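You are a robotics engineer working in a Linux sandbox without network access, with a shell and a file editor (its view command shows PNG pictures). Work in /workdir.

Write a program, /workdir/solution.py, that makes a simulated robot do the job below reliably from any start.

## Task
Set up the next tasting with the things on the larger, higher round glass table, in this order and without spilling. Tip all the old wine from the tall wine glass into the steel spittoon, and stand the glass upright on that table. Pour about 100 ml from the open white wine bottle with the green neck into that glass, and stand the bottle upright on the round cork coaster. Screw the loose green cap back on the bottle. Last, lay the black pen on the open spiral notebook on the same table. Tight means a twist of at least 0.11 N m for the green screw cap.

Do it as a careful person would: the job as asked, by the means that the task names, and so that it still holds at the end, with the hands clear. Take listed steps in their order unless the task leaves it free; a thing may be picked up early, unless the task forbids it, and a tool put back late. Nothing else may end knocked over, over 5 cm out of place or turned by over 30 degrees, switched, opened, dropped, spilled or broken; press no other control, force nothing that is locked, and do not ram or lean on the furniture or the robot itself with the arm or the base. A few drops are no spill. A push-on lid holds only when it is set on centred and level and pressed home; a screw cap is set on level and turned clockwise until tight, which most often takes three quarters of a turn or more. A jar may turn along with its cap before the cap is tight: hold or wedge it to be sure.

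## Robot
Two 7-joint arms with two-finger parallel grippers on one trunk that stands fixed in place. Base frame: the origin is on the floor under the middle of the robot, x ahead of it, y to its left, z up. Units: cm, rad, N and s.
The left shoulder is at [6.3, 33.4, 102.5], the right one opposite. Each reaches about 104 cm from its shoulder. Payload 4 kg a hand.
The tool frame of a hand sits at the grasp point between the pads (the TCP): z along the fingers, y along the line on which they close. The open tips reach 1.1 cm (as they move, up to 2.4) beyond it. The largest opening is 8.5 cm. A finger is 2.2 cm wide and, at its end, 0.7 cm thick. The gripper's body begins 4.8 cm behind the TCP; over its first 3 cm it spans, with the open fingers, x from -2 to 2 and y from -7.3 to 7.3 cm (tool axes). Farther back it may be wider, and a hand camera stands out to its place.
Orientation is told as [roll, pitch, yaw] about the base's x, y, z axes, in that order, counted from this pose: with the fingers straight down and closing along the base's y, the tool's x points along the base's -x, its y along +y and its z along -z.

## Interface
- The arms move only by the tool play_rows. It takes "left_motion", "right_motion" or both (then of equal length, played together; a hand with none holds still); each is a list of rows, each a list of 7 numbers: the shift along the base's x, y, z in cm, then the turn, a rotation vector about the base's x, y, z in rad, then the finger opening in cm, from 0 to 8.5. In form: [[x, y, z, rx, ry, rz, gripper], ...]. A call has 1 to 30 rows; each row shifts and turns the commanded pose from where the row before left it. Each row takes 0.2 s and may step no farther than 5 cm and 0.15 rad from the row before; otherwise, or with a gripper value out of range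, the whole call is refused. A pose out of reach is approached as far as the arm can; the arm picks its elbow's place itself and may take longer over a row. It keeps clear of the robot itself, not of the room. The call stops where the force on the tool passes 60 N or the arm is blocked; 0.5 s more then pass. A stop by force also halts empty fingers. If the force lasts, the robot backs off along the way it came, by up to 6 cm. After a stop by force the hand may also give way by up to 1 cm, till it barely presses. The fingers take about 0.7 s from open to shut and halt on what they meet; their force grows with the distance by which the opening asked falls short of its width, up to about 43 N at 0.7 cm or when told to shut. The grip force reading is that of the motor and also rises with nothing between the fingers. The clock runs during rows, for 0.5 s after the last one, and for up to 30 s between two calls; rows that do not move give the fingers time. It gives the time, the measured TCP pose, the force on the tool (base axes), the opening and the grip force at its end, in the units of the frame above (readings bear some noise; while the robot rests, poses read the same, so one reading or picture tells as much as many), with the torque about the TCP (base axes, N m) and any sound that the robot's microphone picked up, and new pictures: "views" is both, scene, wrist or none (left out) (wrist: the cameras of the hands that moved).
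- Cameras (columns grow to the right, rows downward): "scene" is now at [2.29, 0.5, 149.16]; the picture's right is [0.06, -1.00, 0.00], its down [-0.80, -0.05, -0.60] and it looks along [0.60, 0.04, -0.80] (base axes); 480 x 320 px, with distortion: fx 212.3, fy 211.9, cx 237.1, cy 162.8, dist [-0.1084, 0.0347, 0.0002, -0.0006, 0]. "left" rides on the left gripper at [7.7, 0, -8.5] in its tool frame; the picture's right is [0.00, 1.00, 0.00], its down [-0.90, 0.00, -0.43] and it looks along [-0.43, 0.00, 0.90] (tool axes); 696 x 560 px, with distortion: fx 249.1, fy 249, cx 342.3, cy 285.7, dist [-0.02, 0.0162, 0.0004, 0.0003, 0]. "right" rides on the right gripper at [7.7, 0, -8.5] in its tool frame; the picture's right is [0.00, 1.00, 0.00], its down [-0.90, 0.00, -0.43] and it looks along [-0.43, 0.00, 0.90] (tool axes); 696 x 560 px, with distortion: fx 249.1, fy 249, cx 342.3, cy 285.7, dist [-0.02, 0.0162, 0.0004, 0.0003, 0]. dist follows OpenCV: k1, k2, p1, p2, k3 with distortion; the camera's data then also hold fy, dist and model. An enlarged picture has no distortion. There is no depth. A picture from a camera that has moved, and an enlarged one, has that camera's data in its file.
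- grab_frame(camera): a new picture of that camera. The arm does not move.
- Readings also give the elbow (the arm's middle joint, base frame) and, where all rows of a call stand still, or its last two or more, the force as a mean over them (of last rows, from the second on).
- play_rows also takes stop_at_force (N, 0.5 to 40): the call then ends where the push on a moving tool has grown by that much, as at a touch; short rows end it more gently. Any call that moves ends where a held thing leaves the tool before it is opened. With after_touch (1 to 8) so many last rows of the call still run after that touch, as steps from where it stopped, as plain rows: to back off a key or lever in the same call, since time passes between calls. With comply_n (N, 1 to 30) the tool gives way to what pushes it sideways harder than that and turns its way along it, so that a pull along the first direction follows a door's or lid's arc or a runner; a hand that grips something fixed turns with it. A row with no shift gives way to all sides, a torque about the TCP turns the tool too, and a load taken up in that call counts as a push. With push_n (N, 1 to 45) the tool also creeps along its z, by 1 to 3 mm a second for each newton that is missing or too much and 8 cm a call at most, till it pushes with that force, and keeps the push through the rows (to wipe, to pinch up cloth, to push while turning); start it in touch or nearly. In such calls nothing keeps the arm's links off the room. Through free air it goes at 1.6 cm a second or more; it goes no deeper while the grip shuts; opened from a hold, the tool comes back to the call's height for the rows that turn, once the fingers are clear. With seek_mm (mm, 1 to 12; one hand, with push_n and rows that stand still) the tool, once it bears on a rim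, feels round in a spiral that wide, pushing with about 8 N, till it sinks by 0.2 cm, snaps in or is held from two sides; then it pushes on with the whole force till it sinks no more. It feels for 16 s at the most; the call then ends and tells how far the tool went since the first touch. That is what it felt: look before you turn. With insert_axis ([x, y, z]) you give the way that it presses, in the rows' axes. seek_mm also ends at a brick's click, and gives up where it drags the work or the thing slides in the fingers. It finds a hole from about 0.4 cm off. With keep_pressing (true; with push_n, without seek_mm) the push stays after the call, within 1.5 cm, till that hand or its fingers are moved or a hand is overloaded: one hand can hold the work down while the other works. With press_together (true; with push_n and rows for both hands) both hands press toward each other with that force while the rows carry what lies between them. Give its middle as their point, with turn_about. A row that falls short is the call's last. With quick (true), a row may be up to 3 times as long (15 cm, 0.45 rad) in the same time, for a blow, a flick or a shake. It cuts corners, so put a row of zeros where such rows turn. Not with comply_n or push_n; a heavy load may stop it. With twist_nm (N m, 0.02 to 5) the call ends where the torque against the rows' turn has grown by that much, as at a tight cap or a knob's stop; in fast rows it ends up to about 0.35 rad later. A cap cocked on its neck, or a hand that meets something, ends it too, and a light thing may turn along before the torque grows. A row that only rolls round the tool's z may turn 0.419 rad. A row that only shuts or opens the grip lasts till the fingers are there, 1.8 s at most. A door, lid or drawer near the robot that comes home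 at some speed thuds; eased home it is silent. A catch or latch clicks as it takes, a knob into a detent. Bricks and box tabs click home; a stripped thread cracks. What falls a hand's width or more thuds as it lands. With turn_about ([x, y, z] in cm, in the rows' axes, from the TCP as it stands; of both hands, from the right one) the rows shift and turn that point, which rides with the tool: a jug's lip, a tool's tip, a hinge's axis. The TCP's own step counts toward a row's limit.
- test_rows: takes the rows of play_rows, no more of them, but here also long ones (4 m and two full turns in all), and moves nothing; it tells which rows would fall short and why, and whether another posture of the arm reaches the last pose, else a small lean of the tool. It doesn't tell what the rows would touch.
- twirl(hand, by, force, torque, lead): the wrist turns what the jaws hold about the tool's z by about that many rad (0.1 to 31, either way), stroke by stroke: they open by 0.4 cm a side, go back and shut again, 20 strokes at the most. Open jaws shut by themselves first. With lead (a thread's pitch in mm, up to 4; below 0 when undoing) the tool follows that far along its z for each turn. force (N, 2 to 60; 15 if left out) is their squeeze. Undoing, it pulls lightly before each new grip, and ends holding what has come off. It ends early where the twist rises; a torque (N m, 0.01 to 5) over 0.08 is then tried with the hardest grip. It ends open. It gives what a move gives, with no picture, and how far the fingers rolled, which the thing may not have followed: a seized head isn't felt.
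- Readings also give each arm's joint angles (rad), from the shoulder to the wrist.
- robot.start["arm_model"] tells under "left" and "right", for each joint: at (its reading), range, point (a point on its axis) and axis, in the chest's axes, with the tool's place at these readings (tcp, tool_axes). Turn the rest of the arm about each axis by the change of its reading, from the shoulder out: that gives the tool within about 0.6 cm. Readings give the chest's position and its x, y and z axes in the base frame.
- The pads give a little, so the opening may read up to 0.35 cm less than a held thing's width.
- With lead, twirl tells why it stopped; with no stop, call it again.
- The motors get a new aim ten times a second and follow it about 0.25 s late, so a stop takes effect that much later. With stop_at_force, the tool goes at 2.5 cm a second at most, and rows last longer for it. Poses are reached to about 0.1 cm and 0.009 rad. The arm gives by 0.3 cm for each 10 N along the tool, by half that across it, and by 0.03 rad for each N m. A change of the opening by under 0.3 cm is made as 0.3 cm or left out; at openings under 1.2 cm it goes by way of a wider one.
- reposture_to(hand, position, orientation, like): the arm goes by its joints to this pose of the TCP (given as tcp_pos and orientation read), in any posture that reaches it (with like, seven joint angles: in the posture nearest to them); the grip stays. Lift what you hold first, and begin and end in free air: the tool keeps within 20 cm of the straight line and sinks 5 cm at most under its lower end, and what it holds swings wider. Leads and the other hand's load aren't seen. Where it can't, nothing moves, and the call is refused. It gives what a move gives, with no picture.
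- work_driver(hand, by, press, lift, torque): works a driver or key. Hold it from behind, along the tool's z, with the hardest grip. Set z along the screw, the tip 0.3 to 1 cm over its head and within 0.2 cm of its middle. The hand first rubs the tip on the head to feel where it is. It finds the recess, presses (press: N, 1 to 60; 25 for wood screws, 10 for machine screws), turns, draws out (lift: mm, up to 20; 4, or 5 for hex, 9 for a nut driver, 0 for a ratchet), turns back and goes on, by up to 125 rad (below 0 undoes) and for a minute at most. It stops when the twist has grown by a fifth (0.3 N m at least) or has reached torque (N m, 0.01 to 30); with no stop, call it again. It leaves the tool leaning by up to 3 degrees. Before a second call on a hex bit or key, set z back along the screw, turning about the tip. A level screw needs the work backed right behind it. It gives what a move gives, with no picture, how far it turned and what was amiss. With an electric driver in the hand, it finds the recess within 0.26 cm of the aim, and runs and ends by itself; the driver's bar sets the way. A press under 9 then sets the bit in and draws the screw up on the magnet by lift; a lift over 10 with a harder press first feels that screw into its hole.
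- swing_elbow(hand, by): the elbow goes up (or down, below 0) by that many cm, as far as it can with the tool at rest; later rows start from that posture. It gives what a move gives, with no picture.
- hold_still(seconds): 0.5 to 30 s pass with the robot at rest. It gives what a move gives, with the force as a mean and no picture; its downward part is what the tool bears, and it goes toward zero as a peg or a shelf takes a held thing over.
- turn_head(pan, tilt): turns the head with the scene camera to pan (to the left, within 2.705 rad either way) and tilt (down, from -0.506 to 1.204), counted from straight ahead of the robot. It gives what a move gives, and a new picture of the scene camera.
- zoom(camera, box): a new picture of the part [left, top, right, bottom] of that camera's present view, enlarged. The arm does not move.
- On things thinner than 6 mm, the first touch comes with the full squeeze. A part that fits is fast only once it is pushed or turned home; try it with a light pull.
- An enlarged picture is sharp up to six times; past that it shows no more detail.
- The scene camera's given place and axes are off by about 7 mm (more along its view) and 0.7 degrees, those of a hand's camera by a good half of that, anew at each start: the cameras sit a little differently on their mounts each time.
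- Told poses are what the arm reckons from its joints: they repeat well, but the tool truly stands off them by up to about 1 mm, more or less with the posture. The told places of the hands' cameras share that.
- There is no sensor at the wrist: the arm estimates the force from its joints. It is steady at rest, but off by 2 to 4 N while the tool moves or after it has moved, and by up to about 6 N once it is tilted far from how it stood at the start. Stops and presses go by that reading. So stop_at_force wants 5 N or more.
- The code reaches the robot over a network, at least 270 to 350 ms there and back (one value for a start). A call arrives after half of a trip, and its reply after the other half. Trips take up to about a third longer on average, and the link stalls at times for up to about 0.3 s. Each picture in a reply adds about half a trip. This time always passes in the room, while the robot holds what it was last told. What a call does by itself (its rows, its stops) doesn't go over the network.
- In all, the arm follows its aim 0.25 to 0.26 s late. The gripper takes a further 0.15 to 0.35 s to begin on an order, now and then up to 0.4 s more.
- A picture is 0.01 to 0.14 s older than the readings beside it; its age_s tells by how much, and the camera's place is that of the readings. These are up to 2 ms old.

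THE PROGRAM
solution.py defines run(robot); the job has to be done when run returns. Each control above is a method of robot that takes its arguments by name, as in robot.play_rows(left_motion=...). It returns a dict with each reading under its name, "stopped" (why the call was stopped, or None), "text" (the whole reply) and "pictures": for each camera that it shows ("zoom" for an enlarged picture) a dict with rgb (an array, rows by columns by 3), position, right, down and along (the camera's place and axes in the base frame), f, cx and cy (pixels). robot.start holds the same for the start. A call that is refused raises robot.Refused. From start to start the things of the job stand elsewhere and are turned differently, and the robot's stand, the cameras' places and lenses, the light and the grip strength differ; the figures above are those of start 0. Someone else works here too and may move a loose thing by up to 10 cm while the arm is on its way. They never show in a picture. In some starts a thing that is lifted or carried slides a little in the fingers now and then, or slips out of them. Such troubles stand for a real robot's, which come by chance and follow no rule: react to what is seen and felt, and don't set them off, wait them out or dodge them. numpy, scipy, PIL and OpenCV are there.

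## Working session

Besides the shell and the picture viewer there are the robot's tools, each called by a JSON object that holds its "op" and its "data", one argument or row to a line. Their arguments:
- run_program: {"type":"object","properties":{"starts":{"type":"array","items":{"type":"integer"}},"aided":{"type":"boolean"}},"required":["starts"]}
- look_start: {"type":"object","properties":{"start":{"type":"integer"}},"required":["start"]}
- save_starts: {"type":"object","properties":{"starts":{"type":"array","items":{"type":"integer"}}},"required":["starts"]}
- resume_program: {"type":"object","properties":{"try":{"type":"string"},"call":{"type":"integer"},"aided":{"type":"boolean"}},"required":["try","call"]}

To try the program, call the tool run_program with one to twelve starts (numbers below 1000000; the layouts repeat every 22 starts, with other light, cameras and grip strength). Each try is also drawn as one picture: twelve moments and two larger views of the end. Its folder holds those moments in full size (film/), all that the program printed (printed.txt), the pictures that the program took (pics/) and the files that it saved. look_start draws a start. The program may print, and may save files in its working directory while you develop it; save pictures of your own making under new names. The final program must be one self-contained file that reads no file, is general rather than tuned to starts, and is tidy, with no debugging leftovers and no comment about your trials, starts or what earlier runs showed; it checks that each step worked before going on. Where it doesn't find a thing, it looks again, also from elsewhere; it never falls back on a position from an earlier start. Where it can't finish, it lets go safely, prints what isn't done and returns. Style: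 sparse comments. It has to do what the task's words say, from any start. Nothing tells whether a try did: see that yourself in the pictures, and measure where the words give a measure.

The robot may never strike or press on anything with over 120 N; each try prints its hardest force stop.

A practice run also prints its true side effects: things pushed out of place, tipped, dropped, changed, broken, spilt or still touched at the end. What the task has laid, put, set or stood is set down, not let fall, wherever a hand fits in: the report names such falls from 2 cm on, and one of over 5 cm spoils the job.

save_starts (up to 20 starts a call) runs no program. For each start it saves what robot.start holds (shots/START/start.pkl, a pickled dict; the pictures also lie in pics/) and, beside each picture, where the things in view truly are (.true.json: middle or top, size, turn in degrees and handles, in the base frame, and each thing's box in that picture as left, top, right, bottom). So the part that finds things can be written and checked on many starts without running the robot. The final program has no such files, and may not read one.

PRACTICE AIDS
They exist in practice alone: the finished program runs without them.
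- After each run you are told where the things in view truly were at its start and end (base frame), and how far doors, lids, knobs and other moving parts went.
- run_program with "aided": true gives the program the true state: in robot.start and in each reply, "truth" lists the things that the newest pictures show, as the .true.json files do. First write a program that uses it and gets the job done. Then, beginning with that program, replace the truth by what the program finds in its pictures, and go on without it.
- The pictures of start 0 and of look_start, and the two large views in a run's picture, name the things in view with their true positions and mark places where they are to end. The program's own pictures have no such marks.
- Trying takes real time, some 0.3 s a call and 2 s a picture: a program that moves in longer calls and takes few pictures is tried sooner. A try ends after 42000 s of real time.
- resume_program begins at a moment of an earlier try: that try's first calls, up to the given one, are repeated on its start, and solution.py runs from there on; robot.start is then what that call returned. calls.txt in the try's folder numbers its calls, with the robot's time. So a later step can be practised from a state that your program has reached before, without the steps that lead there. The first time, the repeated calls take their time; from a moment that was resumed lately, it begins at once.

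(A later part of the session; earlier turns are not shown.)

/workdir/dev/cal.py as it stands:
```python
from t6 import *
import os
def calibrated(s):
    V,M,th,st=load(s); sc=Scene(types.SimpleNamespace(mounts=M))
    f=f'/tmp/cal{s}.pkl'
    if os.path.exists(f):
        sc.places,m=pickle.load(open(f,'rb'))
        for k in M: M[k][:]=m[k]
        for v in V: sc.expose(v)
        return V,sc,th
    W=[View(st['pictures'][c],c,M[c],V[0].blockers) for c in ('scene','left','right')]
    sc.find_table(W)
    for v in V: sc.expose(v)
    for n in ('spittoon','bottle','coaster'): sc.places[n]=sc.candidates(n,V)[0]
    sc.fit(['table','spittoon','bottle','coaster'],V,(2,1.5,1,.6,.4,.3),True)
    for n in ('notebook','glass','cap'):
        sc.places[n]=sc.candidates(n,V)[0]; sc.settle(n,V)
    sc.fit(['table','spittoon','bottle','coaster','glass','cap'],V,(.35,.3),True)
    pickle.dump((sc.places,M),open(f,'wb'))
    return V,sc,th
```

```bash
cd /workdir; cat dev/src/40_scene.py dev/src/50_steps.py
```

```text
class Scene:
    """Where the things stand, as the cameras last showed."""

    def __init__(self, cameras):
        self.cameras, self.places, self.lost, self.table_colours = cameras, {}, set(), {}

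    def spot(self, name):
        return self.places[name][:3, 3]

    def cylinders(self, skip=(), names=('bottle', 'spittoon', 'glass')):
        return np.array([(*carry(place, (low + high) / 2 * UP)[:2], r, place[2, 3] + low, place[2, 3] + high)
                         for name, place in self.places.items() if name in names and name not in skip
                         for r, low, high in SHAPES[name]]).reshape(-1, 5)

    def flat_cylinders(self, skip=()):
        """The table, then the low things on it."""
        rows = [(*self.spot('table')[:2], TABLE_R, TABLE_Z - 3, TABLE_Z), *self.cylinders(skip, ('cap', 'coaster'))]
        patches = {'pen': ([(x, 0, 0) for x in np.linspace(-6.3, 6.3, 12)], .8, 2 * PEN_R),
                   'notebook': ([(x, y, 0) for x in np.linspace(-13, 13, 8) for y in np.linspace(-8, 8, 5)], 2.9, 1.2)}
        for name, (points, r, height) in patches.items():
            if name in self.places and name not in skip:
                rows += [(x, y, r, TABLE_Z, z + height) for x, y, z in carry(self.places[name], points)]
        return np.array(rows)

    def room(self):
        return np.vstack([STAND, np.add(FURNITURE, (*self.spot('table')[:2], 0, 0, 0))])

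    def expose(self, view):
        """Notes what colour the bare table has in a view."""
        chart = Chart(self.spot('table'), TABLE_R, TABLE_Z, 1)
        points = chart.points[chart.radius < TABLE_R - 2]
        points = points[to_cylinders(np.pad(points, ((0, 0), (0, 1)))[:, None], self.flat_cylinders()[1:]) > .5]
        colours, inside = view.sample(points[None])
        colours = colours[inside & ~view.hidden(points, self.cylinders())]
        colours = colours[colours[:, 1] > 1.08 * colours[:, 0]]
        if len(colours) > 15:
            self.table_colours[view.camera] = np.median(colours[colours.sum(1) >= np.percentile(colours.sum(1), 25)], 0)
        view.table_colour = self.table_colours.get(view.camera, TABLE_COLOUR)
        return view

    def find_table(self, views):
        chart = Chart((57, 0), 55, TABLE_Z, .7)
        for view in views:
            view.table_colour = TABLE_COLOUR
        self.places['table'] = chart.peaks([chart.circle(views, TABLE_R, (), .2)])[0]
        self.fit(['table'], [self.expose(view) for view in views], (3, 1.5))

    def candidates(self, name, views):
        table, tall = self.spot('table'), self.cylinders([name])
        height = {'bottle': np.mean(SLEEVE), 'spittoon': SPITTOON_H, 'cap': 1.2}.get(name, .6)
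        chart = Chart(table, TABLE_R + (16 if name == 'notebook' else 5), TABLE_Z + height, .25 if name in ('pen', 'glass') else .4)
        beyond = 99. * (chart.radius > TABLE_R + (3 if name == 'notebook' else -1))
        if name == 'glass':
            charts = [(Chart(table, TABLE_R + 5, TABLE_Z + z, .25), r) for z, r in ((.15, FOOT_R), (12.5, 4.2), (GLASS_H, RIM_R))]
            taken = np.min([np.hypot(*(chart.points[..., :2] - c[:2]).T).T - c[2] for c in tall] + [chart.radius + 9], 0) < 2.5
            return chart.peaks([sum(c.circle(views, r, tall, .02) for c, r in charts) - beyond - 99 * taken], count=4)
        if name == 'notebook':
            pages, spine = (chart.evidence(views, mark, tall) for mark in (bright, lambda t: -t.mean(-1) * 4))
            pages, spine, yaws, scores = pages[0] / (pages[1] + .5), spine[0] / (spine[1] + .5), np.arange(0, 180, 5), []
            for yaw in yaws:
                x, y = np.abs(chart.stencil(22, yaw))
                edge = np.maximum(x - BOOK_SIZE[0] / 2, y - BOOK_SIZE[1] / 2)
                scores.append(chart.blob(pages, edge < 0, edge < 2.5) + chart.blob(spine, (x < .5) & (edge < 0), (x < 3) & (edge < 0)) / 3 - beyond)
            return chart.peaks(scores, yaws, 1)
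        if name == 'pen':
            votes, count = chart.evidence(views, thin, tall)
            usable = chart.radius < TABLE_R - .3
            for x, y, r, _, _ in self.cylinders((), ('cap', 'coaster')):
                usable &= np.hypot(chart.points[..., 0] - x, chart.points[..., 1] - y) > r + .5
            if 'notebook' in self.places:
                x, y, _ = np.abs(carry(np.linalg.inv(self.places['notebook']), chart.points)).transpose(2, 0, 1)
                edge = np.maximum(x - BOOK_SIZE[0] / 2, y - BOOK_SIZE[1] / 2)
                usable = usable & (edge > 1.2) | (edge < -.6) & (x > 1.3)
            votes, yaws, scores = votes / (count + .5), np.arange(0, 180, 4), []
            votes = np.where(usable, np.maximum(votes, votes / 2), -.1)
            for yaw in yaws:
                x, y = np.abs(chart.stencil(9, yaw))
                bar, flanks = (x < 6) & (y < .4), (x < 6) & (y > .9) & (y < 1.6)
                scores.append(chart.mean(votes, bar) - chart.mean(np.maximum(votes, 0), flanks) - beyond)
            return chart.peaks(scores, yaws)
        mark, radius = {'bottle': (green, NECK_R), 'spittoon': (black, 5.9), 'coaster': (orange, COASTER_R), 'cap': (green, CAP_R)}[name]
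        return chart.peaks([chart.disc(chart.evidence(views, mark, tall)[0], radius, 2) - beyond])

    def sightings(self, name, views, reach):
        return [Sighting(view, name, self.places[name], reach, self.cylinders([name])) for view in views]

    def fit(self, names, views, reaches=(.6, .35, .3), calibrate=False):
        priors = {name: (self.places[name], FREEDOM.get(name, (3, 3, 0, 0, 0, 0))) for name in names}
        for reach in reaches:
            adjust([s for name in names for s in self.sightings(name, views, reach)], self.places, priors,
                   self.cameras.mounts if calibrate else None)

    def settle(self, name, views, reach=1.5):
        """Slides a thing onto the edges near its place. Returns the share of its outline that shows, and how much is in view."""
        if name in ('pen', 'notebook', 'spittoon'):
            self.fit([name], views, (reach, reach, .8))
        else:
            shifts = Chart((0, 0), reach, 0, .1).points.reshape(-1, 3)
            score = sum(s.agreement(shifts) for s in self.sightings(name, views, 1.5 * reach))
            self.places[name] = shifted(self.places[name], shifts[np.argmax(score - .3 * np.linalg.norm(shifts, axis=1))])
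        self.fit([name], views, (.4, .3))
        return self.support(name, views)

    def support(self, name, views):
        hits = []
        for s in self.sightings(name, views, .8):
            offsets, found = s.edges()
            hits += list(found & (abs(offsets) < max(2 * EDGE_ERROR.get(name, .07), s.pixel)))
        return float(np.mean(hits)) if hits else 0., len(hits)

    def find(self, name, views):
        """Searches the whole table for a thing; if that fails its old place is kept."""
        old, rated = self.places.get(name), []
        for self.places[name] in self.candidates(name, views):
            share, count = self.settle(name, views)
            if share >= SUPPORT[name] and count >= 10:
                rated.append((share, self.places[name]))
        del self.places[name]
        if rated or old is not None:
            self.places[name] = max(rated[:1 if name != 'glass' else None], key=lambda r: r[0])[1] if rated else old
        if rated and name == 'notebook' and self.ink(views) > 0:
            self.places[name] = rolled(self.places[name], 180)
        (self.lost.discard if rated else self.lost.add)(name)
        return bool(rated)

    def confirm(self, name, views, unless_within=0.):
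        """Whether the views show a thing at about its place, which is then made exact; None if they cannot tell."""
        old = self.places[name]
        share, count = self.settle(name, views, 1.2)
        seen = share >= SUPPORT[name] and count >= 10
        if not seen or np.linalg.norm(self.spot(name) - old[:3, 3]) < unless_within:
            self.places[name] = old
        return seen or (False if count >= 20 else None)

    def look(self, cameras, points, subject=None):
        views = (self.cameras.look(camera, points, subject) for camera in cameras)
        return [self.expose(view) for view in views if view]

    def overview(self, cameras=CAMERAS):
        return self.look(cameras, around(self.spot('table'), TABLE_R + 2, TABLE_Z, TABLE_Z + SPITTOON_H))

    def close_up(self, name, cameras):
        """Enlarged views of a thing, from those cameras that have some of it in sight."""
        place, views = self.places[name], []
        for camera in cameras:
            points = carry(place, np.vstack([part[1] for part in outline(name, carry(np.linalg.inv(place), self.cameras.eye(camera)))]))
            if self.cameras.in_sight(camera, points, self.cylinders([name]), name).sum() >= 10:
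                views += self.look([camera], np.vstack([points + 2.5 * s * e for s in (-1, 1) for e in np.eye(3)]), name)
        return views

    def watch(self, cameras=CAMERAS):
        """Looks whether anything has been moved, and finds it anew."""
        views = self.overview(cameras)
        for name in [name for name in SUPPORT if name in self.places]:
            seen = self.confirm(name, views, .6)
            if seen:
                self.lost.discard(name)
            elif seen is False or name in self.lost:
                self.find(name, views)
        return views

    def inspect(self, name, cameras, unless_within=0.):
        """Takes a thing's exact place from close by."""
        views = self.close_up(name, cameras)
        if not (views and self.confirm(name, views, unless_within)):
            self.lost.add(name)
            raise Trouble(f'the {name} is not where it was')
        return views

    def in_hand(self, arm, cameras, freedom):
        """Measures how the held thing sits in the fingers; freedom is how far it may have slid, in the base frame."""
        name = arm.held
        self.places[name] = start = arm.pose @ arm.grip
        views = self.close_up(name, cameras)
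        for reach in (2, 1.5, .8, .4, .3) if views else ():
            adjust(self.sightings(name, views, reach), self.places, {name: (start, freedom)})
        share, count = self.support(name, views)
        place = self.places.pop(name)
        seen = share >= SUPPORT[name] and count >= 8
        if seen:
            arm.grip = np.linalg.inv(arm.pose) @ place
        return seen

    def ink(self, views):
        """How much more blue writing the notebook has on its +x half. The pad is blank, the inside of the cover is not."""
        x, y = np.mgrid[-14:14:.1, -9.5:9.5:.1]
        points, ink = carry(self.places['notebook'], np.stack([x, y, 0 * x + PAGE_H], -1)), 0
        for view in views:
            colours, inside = view.sample(points)
            tint = view.tint(colours)
            blue = tint[..., 2] - tint[..., :2].mean(-1)
            seen = inside & ~view.hidden(points, self.cylinders()) & (abs(x) > 1.5)
            if seen.any():
                ink += (np.sign(x) * np.clip(blue - np.median(blue[seen]) - .08, 0, .1))[seen].sum()
        return ink
# ---------------------------------------------------------------- handling

class Handler:
    """Looking round, taking things and putting them down."""

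    def __init__(self, robot):
        self.link = Link(robot)
        self.arms = {name: Arm(self.link, name) for name in HANDS}
        self.left, self.right = self.arms.values()
        self.cameras = Cameras(self.link, self.arms)
        self.scene = Scene(self.cameras)
        self.planner = Planner(self.arms, self.scene)

    def holder(self, name):
        return next((arm for arm in self.arms.values() if arm.held == name), None)

    def views_from_above(self, vantage):
        """Takes the free hands to a vantage point over the table, and looks."""
        ahead, aside, height, yaw = VANTAGES[vantage]
        for arm in self.arms.values():
            goal = pose(self.scene.spot('table') + (ahead, aside * arm.side, height), hanging_hand(yaw * arm.side))
            posture = None if arm.held else arm.posture_for(goal, HANGING)
            if posture is not None and not (arm.joints[5] > 0 and self.planner.glide(arm, posture)):
                self.planner.retreat(arm, HANGING)
                self.planner.glide(arm, posture)
        return self.scene.overview()

    def survey(self):
        """Finds the table and the things on it, and with them how the cameras really sit."""
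        scene, landmarks = self.scene, ['spittoon', 'bottle', 'coaster']
        scene.find_table(list(self.cameras.wide.values()))
        views = scene.overview()
        for vantage in range(len(VANTAGES)):
            views += self.views_from_above(vantage)
            for name in landmarks:
                scene.places[name] = scene.candidates(name, views)[0]
            scene.fit(['table', *landmarks], views, (2, 1.5, 1, .6, .4, .3), calibrate=True)
            missing = [name for name in SUPPORT if not scene.find(name, views)]
            scene.fit([name for name in ('table', *SHAPES) if name not in missing], views, (.35, .3), calibrate=True)
            if not set(missing) - {'pen'}:
                return
            views = views[-3:]
        raise Trouble(f'the {missing[0]} cannot be found')

    def locate(self, name):
        """Looks whether anything has been moved; if this thing is not seen, looks for it from one place after another."""
        self.scene.watch()
        views = []
        for vantage in range(len(VANTAGES)):
            if name in self.scene.lost:
                views += self.views_from_above(vantage)
                self.scene.find(name, views)
        if name in self.scene.lost:
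            raise Trouble(f'the {name} cannot be found')

    def take(self, arm, name, options, rest):
        """Each option has a leg from a place to look from to the grasp, and one that lifts."""
        scene, (arm.gap, width) = self.scene, GRASPS[name]
        reach, lift = self.planner.begin(arm, options, f'the {name}', rest).legs
        planned = scene.places[name]
        scene.inspect(name, [arm.name])
        mend = scene.places[name] @ np.linalg.inv(planned)
        arm.move(*(mend @ key for key in reach.keys), step=1.5)
        arm.width = arm.fingers(0)
        if abs(arm.width - width) > min(.4, .75 * width):
            arm.fingers(GRASPS[name][0])
            arm.move(mend @ reach.keys[0], step=1.5)
            scene.lost.add(name)
            raise Trouble(f'the fingers missed the {name}')
        arm.held, arm.grip = name, np.linalg.inv(arm.pose) @ scene.places.pop(name)
        if name != 'spittoon':
            arm.grip[1, 3] -= carry(arm.grip, UP * np.linalg.inv(arm.grip)[2, 3])[1]
        arm.move(*(mend @ key for key in lift.keys[1:]), step=1)
        self.check_grip(arm)

    def check_grip(self, arm):
        name = arm.held
        if name and arm.opening < arm.width - min(.4, arm.width / 2):
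            self.let_go(arm, TABLE_Z)
            self.scene.lost.add(name)
            raise Trouble(f'the {name} slipped out of the fingers')

    def lower(self, arm, surface):
        """Lowers the held thing until the surface bears it."""
        touched = np.inf
        for _ in range(5):
            near = max(0, (arm.aim @ arm.grip)[2, 3] - surface - .8)
            if not arm.feel([*np.arange(.3, near, .3), *(near + np.arange(.15, 2.2, .15))], 7):
                break
            above = (arm.pose @ arm.grip)[2, 3] - surface
            if above < .35 or touched - above < .3:
                return
            touched = above
        arm.move(shifted(arm.aim, 3 * UP), step=1)
        raise Trouble(f'the {arm.held} met nothing to stand on')

    def let_go(self, arm, surface):
        """Opens the fingers and draws them off."""
        name, place = arm.held, arm.pose @ arm.grip
        arm.fingers(GRASPS[name][0])
        arm.held = None
        self.scene.places[name] = pose(at(place[:2, 3], surface), turn(UP, bearing(place[:3, 0])))
        arm.move(arm.aim @ pose((0, 0, -BACK_OFF)), step=2.5)

    def take_from_side(self, arm, name, height, pitches):
        self.planner.level(arm)
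        place, (gap, width), options = self.scene.places[name], GRASPS[name], []
        nearest = min(self.scene.cylinders([name]), key=lambda c: apart(c, place[:2, 3]) - c[2])
        lift = 1.5 * UP + .6 * unit(at(place[:2, 3] - nearest[:2], 0))
        for yaw, pitch in product(range(-120, 121, 8), pitches):
            grasp = pose(place[:3, 3] + height * UP, level_hand(yaw) @ turn((0, -1, 0), pitch))
            options.append(Option([Leg([grasp @ pose((0, 0, -BACK_OFF)), grasp], gap, None, (name,)),
                                   Leg([grasp, shifted(grasp, lift)], width, None, (name,))]))
        self.take(arm, name, options, LEVEL)

    def bring(self, arm, spots, surface, skip=(), turns=range(-176, 181, 8)):
        """Carries the held thing to just above the best of the spots, each given with its cost."""
        name, load, options = arm.held, arm.load, []
        yaw = bearing((arm.aim @ arm.grip)[:3, 0])
        for (cost, spot), by in product(spots, turns):
            down = arm.holding(pose(at(spot, surface), turn(UP, yaw + by)))
            if down[0, 2] > -.6:
                legs = [Leg([shifted(down, 2.5 * UP), down], arm.width, load, ('table', *skip)),
                        Leg([down, down @ pose((0, 0, -BACK_OFF))], GRASPS[name][0], None, skip)]
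                options.append(Option(legs, cost + abs(by) / 30))
        self.planner.begin(arm, options, f'a place for the {name}')
        self.check_grip(arm)

    def stand(self, arm, spots, **how):
        self.bring(arm, spots, TABLE_Z, **how)
        self.lower(arm, TABLE_Z)
        self.let_go(arm, TABLE_Z)

    def room_at(self, spots, foot, belly):
        """The gaps that a thing with these radii would keep at the spots: to flat things, and to tall ones."""
        spots = np.pad(spots, ((0, 0), (0, 1)))[:, None]
        return (to_cylinders(spots + (0, 0, .5, foot), self.scene.flat_cylinders()[1:]),
                to_cylinders(spots + (0, 0, 14, belly), self.scene.cylinders()))

    def free_spots(self, foot, belly, cost):
        """The cheapest free spots on the table, each with its cost."""
        chart = Chart(self.scene.spot('table'), TABLE_R, TABLE_Z, .7)
        spots = chart.points[chart.radius < TABLE_R - foot - 1]
        low, tall = self.room_at(spots, foot, belly)
        costs, found = cost(spots) + np.maximum(0, 3 - tall) ** 2, []
        for i in np.argsort(costs):
            if len(found) < 8 and low[i] > .4 and tall[i] > 1 and all(apart(spots[i], other) > 1.5 for _, other in found):
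                found.append((costs[i], spots[i]))
        return found

    def put_down(self):
        """Stands whatever the hands hold on the nearest free spot."""
        for arm in self.arms.values():
            if arm.held:
                radius = PEN_LENGTH / 2 if arm.held == 'pen' else max(r for r, _, _ in SHAPES[arm.held])
                self.stand(arm, self.free_spots(radius + .5, radius + 1.5, lambda s: np.linalg.norm(s - arm.aim[:3, 3], axis=1)))
```

```bash
cd /workdir; cat dev/src/60_job.py dev/src/70_finish.py
```

```text
# ---------------------------------------------------------------- the job

def tipped(lip, towards, degrees, height, radius, yaw):
    """The place of a vessel, turned by yaw and tipped towards a bearing, whose rim has its lowest point at lip."""
    tilt = turn(heading(towards + 90), degrees)
    return pose(lip - tilt @ (radius * heading(towards) + height * UP), tilt @ turn(UP, yaw))


def tipping_legs(grip, places, gap, load, skip):
    """From upright through the places; the first swing is about the hand."""
    keys = [place @ np.linalg.inv(grip) for place in places]
    upright = Rotation.align_vectors([UP], [places[0][:3, 2]])[0].as_matrix()
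    return [Leg([pose(keys[0][:3, 3], upright @ keys[0][:3, :3]), *keys], gap, load, skip)]


def bottle_over(glass, towards, tilt, yaw):
    over = 1.3 + 3.3 * max(0, np.tan(np.radians(90 - tilt)))
    return tipped(glass + .4 * heading(towards) + (GLASS_H + over) * UP, towards, tilt, BOTTLE_H, MOUTH_R, yaw)


class Gauge:
    """Reads the wine in the glass from a resting camera, by how far up the bowl's looks have changed."""

    def __init__(self, view, foot, volume):
        self.heights, across = np.arange(BOWL[0, 0], 15, .04), np.arange(-5, 5, .08)
        self.radii = np.interp(self.heights, *BOWL.T)
        self.volumes = np.cumsum(np.pi * self.radii ** 2 * .04)
        self.distance, self.eye = apart(view.position, foot), view.position[2] - foot[2]
        self.points = foot + self.heights[:, None, None] * UP + across[:, None] * heading(bearing(foot - view.position) + 90)
        self.bowl = (abs(across) < .85 * self.radii[:, None]) & (self.volumes >= volume)[:, None]
        self.beside = abs(across) > self.radii[:, None] + .4
        self.volume, self.before = volume, self.patch(view)

    def patch(self, view):
        return np.log(view.sample(self.points, .05)[0] + 25)

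    def read(self, view):
        change = self.patch(view) - self.before
        change = np.linalg.norm(change - np.median(change[self.beside], 0), axis=-1)
        top = np.cumsum((np.clip(change / .08 - 1.2, -1, 1) * self.bowl).sum(1)).argmax()
        far_edge = self.eye - (self.eye - self.heights[top]) * (1 + .85 * self.radii[top] / self.distance)
        return max(self.volume, float(np.interp(far_edge, self.heights, self.volumes)))


class Tasting(Handler):
    """The steps of the job. Each may be begun again after a Trouble."""

    def __init__(self, robot):
        super().__init__(robot)
        self.poured, self.spittoon_home = 0., None

    def move_spittoon(self, cost):
        """Lifts the spittoon by its rim and stands it on the free spot that costs least."""
        arm, scene = self.right, self.scene
        if not arm.held:
            self.locate('spittoon')
            place, (gap, width), options = scene.places['spittoon'], GRASPS['spittoon'], []
            for side, way in product(range(0, 360, 15), (-90, 90)):
                grasp = place @ pose(SPITTOON_R * heading(side) + (SPITTOON_H - 1) * UP, hanging_hand(side + way))
                options.append(Option([Leg([grasp @ pose((0, 0, -BACK_OFF)), grasp], gap, None, ('spittoon',)),
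                                       Leg([grasp, shifted(grasp, 2.2 * UP)], width, None, ('spittoon',))]))
            if self.spittoon_home is None:
                self.spittoon_home = place[:3, 3]
            self.take(arm, 'spittoon', options, HANGING)
        self.stand(arm, self.free_spots(SPITTOON_FOOT_R, SPITTOON_R + .2, cost), turns=[0])
        scene.inspect('spittoon', [arm.name, 'scene'])

    def from_home(self, spots):
        return np.linalg.norm((spots - self.spittoon_home)[..., :2], axis=-1)

    def clear_coaster(self):
        while self.right.held == 'spittoon' or apart(self.scene.spot('coaster'), self.scene.spot('spittoon')) < 10.5:
            self.move_spittoon(lambda spots: 5 * self.from_home(spots))

    def return_spittoon(self):
        if self.right.held or self.spittoon_home is not None and self.from_home(self.scene.spot('spittoon')) > 4:
            self.move_spittoon(lambda spots: 5 * self.from_home(spots))
            if self.from_home(self.scene.spot('spittoon')) > 4.6:
                raise Trouble('the spittoon is not back in its place')

    def empty_glass(self):
        arm, scene = self.right, self.scene
        if not arm.held:
            self.locate('glass')
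            self.planner.level(self.left)
            self.take_from_side(arm, 'glass', GLASS_GRASP, (0, 9))
        self.locate('spittoon')
        mouth, load, options = carry(scene.places['spittoon'], SPITTOON_H * UP), arm.load, []
        for towards, skew in product(range(0, 360, 15), (-90, -65, -40, 40, 65, 90)):
            yaw = towards + skew - bearing(np.linalg.inv(arm.grip)[:3, 2])
            places = [tipped(mouth - 1.2 * heading(towards) + (2 + max(0, 4.7 * np.tan(np.radians(98 - tilt)))) * UP,
                             towards, tilt, GLASS_H, RIM_R, yaw) for tilt in (65, 80, 96, 112, 130)]
            options.append(Option(tipping_legs(arm.grip, places, arm.width, load, ()), (90 - abs(skew)) / 8))
        keys = self.planner.begin(arm, options, 'the spittoon').legs[0].keys
        self.check_grip(arm)
        scene.inspect('spittoon', CAMERAS)
        keys = [shifted(key, carry(scene.places['spittoon'], SPITTOON_H * UP) - mouth) for key in keys]
        try:
            arm.move(*keys[:2], swing=.08)
            arm.play(trace(keys[1:], 1, .035)[1:])
            arm.wait(2.5)
        finally:
            arm.play(trace([arm.aim, *[key for key in keys if key[2, 0] >= arm.aim[2, 0] - .01][::-1]], 2, .1)[1:])
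        self.check_grip(arm)

    def pouring_options(self, glass, grip, skip):
        load, options = place_balls(grip, shape_balls('bottle')), []
        for towards, skew in product(range(-180, 1, 12), (30, 50, 70, 90, 105)):
            yaw = towards + skew - bearing(np.linalg.inv(grip)[:3, 2])
            places = [bottle_over(glass, towards, tilt, yaw) for tilt in (55, FIRST_TILT, 82, LAST_TILT)]
            options.append(Option(tipping_legs(grip, places, GRASPS['bottle'][1], load, skip), abs(90 - skew) / 8, (towards, yaw)))
        return options

    def glass_spots(self):
        """Free spots on the near right side where the bottle can get at the glass, each with a cost."""
        scene = self.scene
        spots = np.array([scene.spot('table') + r * heading(a) for r in (15, 17, 19, 21.5) for a in range(190, 280, 6)])
        low, tall = self.room_at(spots, FOOT_R, 4.3)
        costs = np.maximum(0, 4 - low) ** 2 + np.maximum(0, 7 - tall) ** 2
        costs += np.maximum(0, 17 - np.linalg.norm(spots - scene.spot('coaster'), axis=1)) ** 2 / 2
        grip, found = np.linalg.inv(pose(BOTTLE_GRASP * UP, level_hand(0))), []
        for i in np.argsort(costs):
            if low[i] > .8 and tall[i] > 1.5 and all(apart(spots[i], other) > 2.9 for _, other in found):
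                pours = self.planner.rank(self.left, self.pouring_options(spots[i], grip, ('arm', 'bottle')), 2, LEVEL)
                found.append((costs[i] + (pours[-1].cost if len(pours) == 2 else np.inf), spots[i]))
            if sum(cost < np.inf for cost, _ in found) == 4:
                break
        return [(cost, spot) for cost, spot in found if cost < np.inf]

    def stand_glass(self):
        if self.right.held:
            self.scene.watch()
            self.stand(self.right, self.glass_spots())
        else:
            self.locate('glass')
        self.scene.inspect('glass', CAMERAS)

    def take_bottle(self):
        if not self.left.held:
            self.locate('bottle')
            self.take_from_side(self.left, 'bottle', BOTTLE_GRASP, (0,))

    def watch_glass(self, towards):
        """Brings the right hand's camera beside the glass, so high that the pouring arm stays out of its background."""
        arm, scene, options = self.right, self.scene, []
        glass, camera = scene.spot('glass'), self.cameras.on_tool('right')[:3, 3]
        self.planner.level(arm)
        for side, roll, pitch, distance in product(range(-170, -19, 10), (-90, 90), (0, 12), (22, 26)):
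            axes = level_hand(side + 180) @ turn((0, -1, 0), pitch) @ turn(UP, roll)
            eye = glass + distance * heading(side) + 15 * UP
            if not hidden(eye, glass[None] + 12 * UP, np.zeros((0, 4)), scene.cylinders(['glass']) + (0, 0, 3, 0, 0))[0]:
                cost = max(0, 45 - abs(side - towards)) + max(0, abs(side - towards) - 90) + pitch / 6 + distance / 2
                options.append(Option([Leg([pose(eye - axes @ camera, axes)], arm.gap)], cost))
        self.planner.begin(arm, options, 'a view of the glass', LEVEL)

    def side_view(self):
        return self.scene.look(['right'], around(self.scene.spot('glass'), 5, TABLE_Z + 8, TABLE_Z + GLASS_H + 6), 'bottle')[0]

    def pour(self):
        arm, scene = self.left, self.scene
        if self.poured > MEASURE - SHORTFALL:
            return
        self.take_bottle()
        self.locate('glass')
        best = self.planner.rank(arm, self.pouring_options(scene.spot('glass'), arm.grip, ('arm',)), 1)
        if not best:
            raise Trouble('there is no clear way to pour')
        self.watch_glass(best[0].tag[0])
        option = self.planner.begin(arm, self.pouring_options(scene.spot('glass'), arm.grip, ()), 'the glass')
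        (upright, first), (towards, yaw) = option.legs[0].keys[:2], option.tag

        def tilted(degrees):
            return arm.holding(bottle_over(scene.spot('glass'), towards, degrees, yaw))
        try:
            arm.move(trace([upright, first])[-4], swing=.08)
            self.check_grip(arm)
            scene.inspect('glass', ['right', 'scene'])
            if not scene.in_hand(arm, ['right', 'scene'], (1.5, 1.5, 1.5, .05, .05, .05)):
                raise Trouble('the bottle cannot be seen in the hand')
            arm.play(trace([arm.aim, *[tilted(t) for t in (55, 64, FIRST_TILT)]], 1.2, .04)[1:])
            self.dose(arm, tilted)
        finally:
            tilt = np.degrees(np.arccos((arm.aim @ arm.grip)[2, 2]))
            arm.play(trace([arm.aim, *[tilted(t) for t in (FIRST_TILT, 64, 55) if t < tilt], upright], 2, .09)[1:])

    def dose(self, arm, tilted):
        """Tips the bottle little by little until the glass holds the measure."""
        glass, tilt, flow = self.scene.spot('glass'), FIRST_TILT, 0.
        gauge = Gauge(self.side_view(), glass, self.poured)
        while tilt < LAST_TILT:
            if flow < (7 if self.poured < 60 else 4):
                tilt += 1.3 if self.poured == gauge.volume else .7
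            then = self.link.now()
            arm.play([tilted(tilt)])
            view = self.side_view()
            volume = gauge.read(view)
            print(f'tilt {tilt:.1f} t {self.link.now():.1f} v {volume:.1f}')
            if volume < gauge.volume + 1.5:
                gauge = Gauge(view, glass, gauge.volume)
                self.poured, flow = gauge.volume, 0.
                continue
            self.poured, flow = volume, max(.1, (volume - self.poured) / (self.link.now() - then))
            seconds = (MEASURE - volume) / flow - POUR_LAG
            if seconds < 1.5:
                arm.play([tilted(tilt)] * max(0, round(seconds / .2)) + [tilted(tilt - 3), tilted(tilt - 6)])
                arm.wait(1)
                self.poured = gauge.read(self.side_view())
                print(f'settled {self.poured:.1f}')
                if self.poured > MEASURE - SHORTFALL:
                    return
                arm.play([tilted(tilt - 3)])
        raise GiveUp('the bottle is empty')

    def stand_bottle(self):
        arm, scene, surface = self.left, self.scene, TABLE_Z + COASTER_H
        self.take_bottle()
        self.locate('coaster')
        coaster = scene.spot('coaster')
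        spots = [(0, coaster)] + [(25 * r, coaster + r * heading(a)) for r in (.5, 1) for a in range(0, 360, 60)]
        try:
            self.bring(arm, spots, surface, ('coaster',))
        except Trouble:
            self.planner.retreat(self.right, LEVEL)
            raise
        if scene.confirm('coaster', scene.close_up('coaster', ['right', 'scene'])) is False:
            scene.lost.add('coaster')
            raise Trouble('the coaster is not where it was')
        if apart(scene.spot('coaster'), coaster) > .3:
            arm.move(shifted(arm.aim, scene.spot('coaster') - coaster))
        self.lower(arm, surface)
        self.let_go(arm, surface)
        scene.inspect('bottle', CAMERAS)
        if apart(scene.spot('bottle'), scene.spot('coaster')) > COASTER_R - BOTTLE_R:
            raise Trouble('the bottle does not stand on the coaster')
    def cap_bottle(self):
        arm, scene = self.left, self.scene
        if not arm.held:
            self.locate('cap')
            (gap, width), options = GRASPS['cap'], []
            for yaw in range(0, 360, 10):
                grasp = pose(scene.spot('cap') + CAP_GRASP * UP, hanging_hand(yaw))
                options.append(Option([Leg([shifted(grasp, 6 * UP), shifted(grasp, 2 * UP), grasp], gap, None, ('cap',)),
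                                       Leg([grasp, shifted(grasp, 3 * UP)], width, None, ('cap',))]))
            self.take(arm, 'cap', options, HANGING)
        if 'bottle' in scene.lost:
            self.locate('bottle')
        mouth, load, options = scene.spot('bottle') + BOTTLE_H * UP, arm.load, []
        for yaw in range(0, 360, 15):
            over = arm.holding(pose(mouth + 2 * UP, turn(UP, yaw)))
            options.append(Option([Leg([rolled(over, a) for a in (0, 130, 260)], arm.width, load)]))
        self.planner.begin(arm, options, 'the neck of the bottle', HANGING)
        self.check_grip(arm)
        if not scene.in_hand(arm, ['left'], (.5, .5, .1, 0, 0, 0)):
            raise Trouble('the cap cannot be seen in the fingers')
        scene.inspect('bottle', ['left'])
        mouth = scene.spot('bottle') + BOTTLE_H * UP
        arm.move(shifted(arm.aim, mouth + .4 * UP - (arm.aim @ arm.grip)[:3, 3]), step=.8)

        def depth():
            return mouth[2] - (arm.pose @ arm.grip)[2, 3]
        arm.feel(np.arange(.1, 2.2, .1), 10)
        print('cap depth', depth(), arm.reading('contact_force'))
        if depth() < .7:
            arm.play([arm.aim] * 5, push_n=10, seek_mm=4)
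            print('cap depth', depth(), arm.reading('contact_force'))
        if depth() < .7:
            arm.move(shifted(arm.aim, 3 * UP), step=1)
            raise Trouble('the cap did not go onto the neck')
        try:
            self.screw(arm, depth)
        finally:
            arm.move(shifted(arm.aim, .4 * UP))
            arm.fingers(GRASPS['cap'][0])
            arm.held = None
            arm.move(shifted(arm.aim, 6 * UP), step=2.5)
        self.planner.retreat(arm, HANGING)

    def label(self):
        """What the cameras see of the bottle's label: a brightness for each point, NaN where it is hidden."""
        foot, seen = self.scene.spot('bottle'), []
        for view in self.scene.look(['scene', 'right'], around(foot, BOTTLE_R, foot[2] + 2, foot[2] + 18)):
            facing = heading(bearing(view.position - foot) + np.arange(-55, 56, 3))
            points = foot + BOTTLE_R * facing + np.arange(3, 18, .2)[:, None, None] * UP
            colours, inside = view.sample(points, .15)
            inside &= ~view.hidden(points, self.scene.cylinders(['bottle']))
            seen.append(np.where(inside, np.log(colours + 25).mean(-1), np.nan))
        return np.concatenate(seen)

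    def screw(self, arm, depth):
        """Turns the cap while pressing on it. Pressed so, the bottle only turns along at twice the twist that is wanted."""
        before = self.label()
        for stroke in range(12):
            if self.link.readings[f"{arm.name} joints allow a turn about the tool's z of"][0] < 1.7:
                arm.move(shifted(arm.aim, .4 * UP))
                arm.fingers(arm.width + 1.2)
                arm.play([rolled(arm.aim, -a) for a in np.linspace(15, 270, 18)])
                arm.fingers(0)
            arm.play([arm.aim] * 4 + [rolled(arm.aim, a) for a in (*range(10, 91, 10), 90)], push_n=15)
            after = self.label()
            a, b = (np.diff(x, axis=1) for x in (before, after))
            both = np.isfinite(a + b)
            likeness = np.corrcoef(a[both], b[both])[0, 1] if both.sum() > 300 else np.nan
            print(f'stroke {stroke} depth {depth():.2f} like {likeness:.2f} n {both.sum()} f {arm.reading("contact_force")[2]} m {arm.reading("torque")[2]}')
            if likeness < .5:
                return
            before = after
        raise GiveUp('the cap does not get tight')

    @staticmethod
    def pen_grasps():
        """Tool poses in the pen's frame, and what each costs."""
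        fingers = hand_balls(GRASPS['pen'][0])
        for along, side, tilt, lean in product((0, -2, 2, -4, 4), (0, 180), (0, -15, 15, -30, 30), (0, -7, 7)):
            grasp = pose((0, 0, 0), hanging_hand(side) @ turn((0, 1, 0), tilt) @ turn((1, 0, 0), lean))
            corners = carry(grasp, [(x, y, fingertip(GRASPS['pen'][1])) for x in (-1.1, 1.1) for y in (-1.7, 1.7)])
            touch = carry(grasp, (np.sign(tilt) * -.8, 0, fingertip(GRASPS['pen'][1]) - .4))
            yield shifted(grasp, (along - touch[0], -touch[1], .15 - corners[:, 2].min())), along ** 2 / 3 + abs(tilt) / 6 + abs(lean)

    def laying_options(self, grip, skip):
        """Ways to lay the pen on the pad, over the table."""
        scene, options = self.scene, []
        load, fingers = place_balls(grip, shape_balls('pen')), hand_balls(GRASPS['pen'][0])
        for x, y, yaw, roll in product((-5.5, -8, -10.5), (-5, -2.5, 0, 2.5, 5), range(0, 360, 20), (0, -22, 22)):
            flat = pose((x, y, PAGE_H + .3), turn(UP, yaw))
            ends = carry(flat, [(-PEN_LENGTH / 2, 0, 0), (PEN_LENGTH / 2, 0, 0)])
            margin = min(np.min(-ends[:, 0] - 1.5), np.min(np.array(BOOK_SIZE) / 2 - np.abs(ends[:, :2])))
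            place = scene.places['notebook'] @ flat @ pose(PEN_R * UP, turn((1, 0, 0), roll)) @ pose(-PEN_R * UP)
            out, down = apart(place[:3, 3], scene.spot('table')), place @ np.linalg.inv(grip)
            if margin > .8 and out < TABLE_R - 2 and down[0, 2] > -.3:
                down = shifted(down, max(0, TABLE_Z + PAGE_H + .3 - lowest(down, fingers)) * UP)
                legs = [Leg([shifted(down, 5 * UP), down], GRASPS['pen'][0], load, ('notebook', *skip)),
                        Leg([down, down @ pose((0, 0, -BACK_OFF))], GRASPS['pen'][0], None, ('notebook', *skip))]
                options.append(Option(legs, max(0, 3 - margin) * 2 + max(0, out - 20) + abs(roll) / 4))
        return options

    def pen_offers(self):
        """Grasps from which the pen can be laid on the pad: the arm that does best, and its options."""
        place, (gap, width), best = self.scene.places['pen'], GRASPS['pen'], (np.inf, None, [])
        options = []
        for local, cost in self.pen_grasps():
            grasp = place @ local
            reach = [shifted(grasp @ pose((0, 0, -4)), 3 * UP), grasp @ pose((0, 0, -1.5)), grasp]
            options.append(Option([Leg(reach, gap, None, ('pen',)), Leg([grasp, shifted(grasp, 3 * UP)], width, None, ('pen',))],
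                                  cost, np.linalg.inv(local)))
        for arm in (self.right, self.left):
            offers = []
            for option in self.planner.rank(arm, options, 8, HANGING):
                if len(offers) < 3 and option.cost < best[0]:
                    lays = self.planner.rank(arm, self.laying_options(option.tag, ('arm', 'pen')), 2, HANGING)
                    offers += [option._replace(cost=option.cost + lays[1].cost)] if len(lays) == 2 else []
            if offers and min(o.cost for o in offers) < best[0]:
                best = (min(o.cost for o in offers), arm, offers)
        return best[1:]

    def from_pen(self, spots, reach):
        """The distances from the spots to points along the pen."""
        points = carry(self.scene.places['pen'], [(x, 0, 0) for x in np.linspace(-reach, reach, 15)])
        return np.linalg.norm((spots[..., None, :] - points)[..., :2], axis=-1)

    def free_pen(self):
        self.move_spittoon(lambda spots: self.from_home(spots) + 3 * np.maximum(0, 13 - self.from_pen(spots, 2).max(-1)) ** 2)

    def pen_on_pad(self):
        x, y, _ = carry(np.linalg.inv(self.scene.places['notebook']), self.scene.spot('pen'))
        return -BOOK_SIZE[0] / 2 + 2 < x < -2 and abs(y) < BOOK_SIZE[1] / 2 - 2

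    def lay_pen(self):
        scene = self.scene
        if self.right.held == 'spittoon':
            self.free_pen()
        if not self.holder('pen'):
            self.locate('pen')
            if self.pen_on_pad():
                return
            pinned = self.from_pen(scene.spot('spittoon'), PEN_LENGTH / 2).min() < SPITTOON_FOOT_R + PEN_R + .2
            arm, options = (None, []) if pinned else self.pen_offers()
            if not arm:
                self.free_pen()
                self.locate('pen')
                arm, options = self.pen_offers()
            if not arm:
                raise Trouble('there is no room to take the pen')
            if arm is self.left:
                self.planner.retreat(self.right, HANGING)
            self.take(arm, 'pen', options, HANGING)
        arm = self.holder('pen')
        if 'notebook' in scene.lost:
            self.locate('notebook')
        planned = scene.places['notebook']
        down = self.planner.begin(arm, self.laying_options(arm.grip, ()), 'the notebook', HANGING).legs[0].keys[1]
        self.check_grip(arm)
        scene.inspect('notebook', [arm.name, 'scene'])
        arm.move(scene.places['notebook'] @ np.linalg.inv(planned) @ down, step=1.2)
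        self.let_go(arm, TABLE_Z + PAGE_H)
        scene.inspect('pen', [arm.name])
        if not self.pen_on_pad():
            raise Trouble('the pen does not lie on the page')
        if arm is self.left:
            self.planner.retreat(arm, HANGING)

    def withdraw(self):
        for arm in self.arms.values():
            if not arm.held:
                self.planner.retreat(arm, HANGING)

    def steps(self):
        return [(self.survey, 'finding the things'),
                (self.clear_coaster, 'making room on the coaster'),
                (self.empty_glass, 'tipping the old wine into the spittoon'),
                (self.stand_glass, 'standing the glass on the table'),
                (self.pour, 'pouring 100 ml'),
                (self.stand_bottle, 'standing the bottle on the coaster'),
                (self.cap_bottle, 'screwing the cap on'),
                (self.lay_pen, 'laying the pen on the notebook'),
                (self.return_spittoon, 'seeing that the spittoon is in its place'),
                (self.withdraw, 'taking the hands away')]

    def attempt(self, step, times=4):
        """Returns what went wrong last, or None once the step has worked."""
        for _ in range(times):
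            try:
                for arm in self.arms.values():
                    self.check_grip(arm)
                return step()
            except Trouble as trouble:
                print('trouble', step.__name__, self.link.now(), trouble)
                reason = trouble
            except GiveUp as trouble:
                return trouble
        return reason


def run(robot):
    job = Tasting(robot)
    steps = job.steps()
    for i, (step, _) in enumerate(steps):
        reason = job.attempt(step)
        print('done', step.__name__, job.link.now())
        if reason:
            print(f'Stopped because {reason}. Not done: {"; ".join(words for _, words in steps[i:])}.')
            if 'table' in job.scene.places and (job.attempt(job.put_down, 2) or job.attempt(job.withdraw, 1)):
                print('The hands could not be brought clear.')
            return
    print(f'The tasting is set up, with about {job.poured:.0f} ml in the glass.')
```

```bash
cd /workdir; cat dev/fake.py dev/log.py
```

```text
# kinematic stand-in for the robot: tests planning only
from cal import *
import traceback
class Fake:
    class Refused(Exception): pass
    def __init__(s,start): s.start=start; s.r={k:v for k,v in start.items()}; s.job=None; s.calls=0; s.width=None
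    def setq(s,h,q):
        m=s.job.arms[h].posture_pose(q); s.r=dict(s.r); s.r[h+'_tcp_pos']=m[:3,3]; s.r[h+'_orientation']=euler(m[:3,:3]); s.r[h+'_joint angles']=q
        s.r[h+" joints allow a turn about the tool's z of"]=[3.1-q[6],q[6]+3.1]
    def keys(s,h,rows):
        m=s.job.arms[h].aim; K=[m]
        for r in rows: m=pose(m[:3,3]+r[:3],Rotation.from_rotvec(r[3:6]).as_matrix()@m[:3,:3]); K.append(m)
        return K
    def play_rows(s,left_motion=None,right_motion=None,stop_at_force=None,**k):
        h='left' if left_motion else 'right'; rows=left_motion or right_motion; a=s.job.arms[h]; s.calls+=1
        assert len(rows)<=30 and all(np.linalg.norm(r[:3])<=5 and np.linalg.norm(r[3:6])<=(.419 if abs(unit(np.array(r[3:6])+1e-12)@a.aim[:3,2])>.999 else .15)+1e-6 for r in rows),rows
        K=s.keys(h,rows); stopped=None
        if stop_at_force and a.held:
            z={'glass':66,'bottle':66.6,'cap':97.0,'spittoon':66}[a.held]
            n=[i for i,m in enumerate(K) if (m@a.grip)[2,3]<z]
            if n: K=K[:n[0]+1]; stopped='as was asked'
        q,e=a.linkage.follow(a.joints,[trace(K+[K[-1]])]); s.setq(h,q[0,-1])
        if e.max()>.01: print('   !! lag',e.max().round(3))
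        s.r[h+'_finger_gap']=rows[-1][6] or (a.width if a.held else s.width); s.r['time_s']+=.2*len(rows)+.85; s.r['stopped']=stopped
        return s.r
    def test_rows(s,**k): return {'text':'every row is in reach'}
    def hold_still(s,seconds): return s.r
    def reposture_to(s,hand,position,orientation,like): s.calls+=1; s.setq(hand,np.array(like)); s.r['stopped']=None; s.r['time_s']+=2.5; return s.r
def mock(s,verbose=True,edit=None):
    V,sc,th=calibrated(s); st=load(s)[3]; f=Fake(st); job=f.job=Tasting(f); S=job.scene
    S.places=dict(sc.places); t=th['black ballpoint pen']; S.places['pen']=pose(at(t['centre'],66),turn(UP,t['yaw']+90))
    if sc.ink(V)>0: S.places['notebook']=rolled(S.places['notebook'],180)
    if edit: edit(S)
    S.watch=S.overview=lambda *a:[]; S.inspect=lambda *a,**k:[]; S.in_hand=S.confirm=S.find=lambda *a:True; S.close_up=lambda *a:[]
    job.side_view=lambda:None
    def dose(arm,tilted): arm.move(*[tilted(t) for t in (80,92)]); job.poured=100; f.tp=f.r['time_s']
    job.dose=dose; cnt=[0]; L=np.random.rand(40,40)
    def label(): cnt[0]+=1; return L if cnt[0]<6 else np.random.rand(40,40)
    job.label=label
    take=job.take
    def take2(arm,name,*a,**k): f.width=GRASPS[name][1]; return take(arm,name,*a,**k)
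    job.take=take2
    begin=job.planner.begin; log=[]
    def begin2(arm,options,what,*a,**k):
        t0=time.process_time(); o=begin(arm,options,what,*a,**k); log.append(f'{what.split()[-1][:3]}{arm.name[0].upper()}:{o.cost:.0f}'+('' if a or 'place' in what or what in('the glass','the spittoon') else '*')); return o
    job.planner.begin=begin2
    job.views_from_above(0); t0=time.process_time(); f.tp=0
    sol.print=lambda *a:log.append('\n    '+' '.join(map(str,a))) if a[0]=='trouble' else None
    for step,_ in job.steps()[1:]:
        r=job.attempt(step,2)
        if r: log.append(f'\n    FAIL {step.__name__}: {r}'); break
    g=S.places.get('glass')
    print(s,f'{time.process_time()-t0:.0f}s calls {f.calls} t{f.tp:.0f}+{f.r["time_s"]-f.tp:.0f}',(g[:2,3]-S.spot('table')[:2]).round() if g is not None else '',' '.join(log),flush=True)
    return job
if __name__=='__main__':
    for s in [int(a) for a in sys.argv[1:]] or STARTS: mock(s)
import time as _time
_log = open('log.txt', 'w')
_call = Link.__call__
_n = [0, _time.time()]


def _logged(self, control, **arguments):
    t0 = _time.time()
    reply = _call(self, control, **arguments)
    _n[0] += 1
    line = f'{_n[0]} {control} cpu {t0 - _n[1]:.1f} wall {_time.time() - t0:.1f} t {self.now():.1f} '
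    _n[1] = _time.time()
    for hand in HANDS:
        rows = arguments.get(hand + '_motion')
        if control != 'test_rows' and (rows or arguments.get('hand') == hand):
            line += f'{hand} rows {len(rows or ())} ' + ' '.join(
                f'{k} {np.round(reply[hand + "_" + key], 2).tolist()}' for k, key in
                (('p', 'tcp_pos'), ('o', 'orientation'), ('f', 'contact_force'), ('m', 'torque'), ('g', 'finger_gap'), ('q', 'joint angles'))).replace(', ', ',')
    line += ' ' + str({k: v for k, v in arguments.items() if k not in ('left_motion', 'right_motion', 'position', 'orientation', 'like')})
    if reply.get('stopped'):
        line += ' STOP ' + reply['stopped']
    line += ''.join(f' {k}={v}' for k, v in reply.items() if 'sound' in k or 'heard' in k)
    _log.write(line + '\n')
    _log.flush()
    return reply


Link.__call__ = _logged
```

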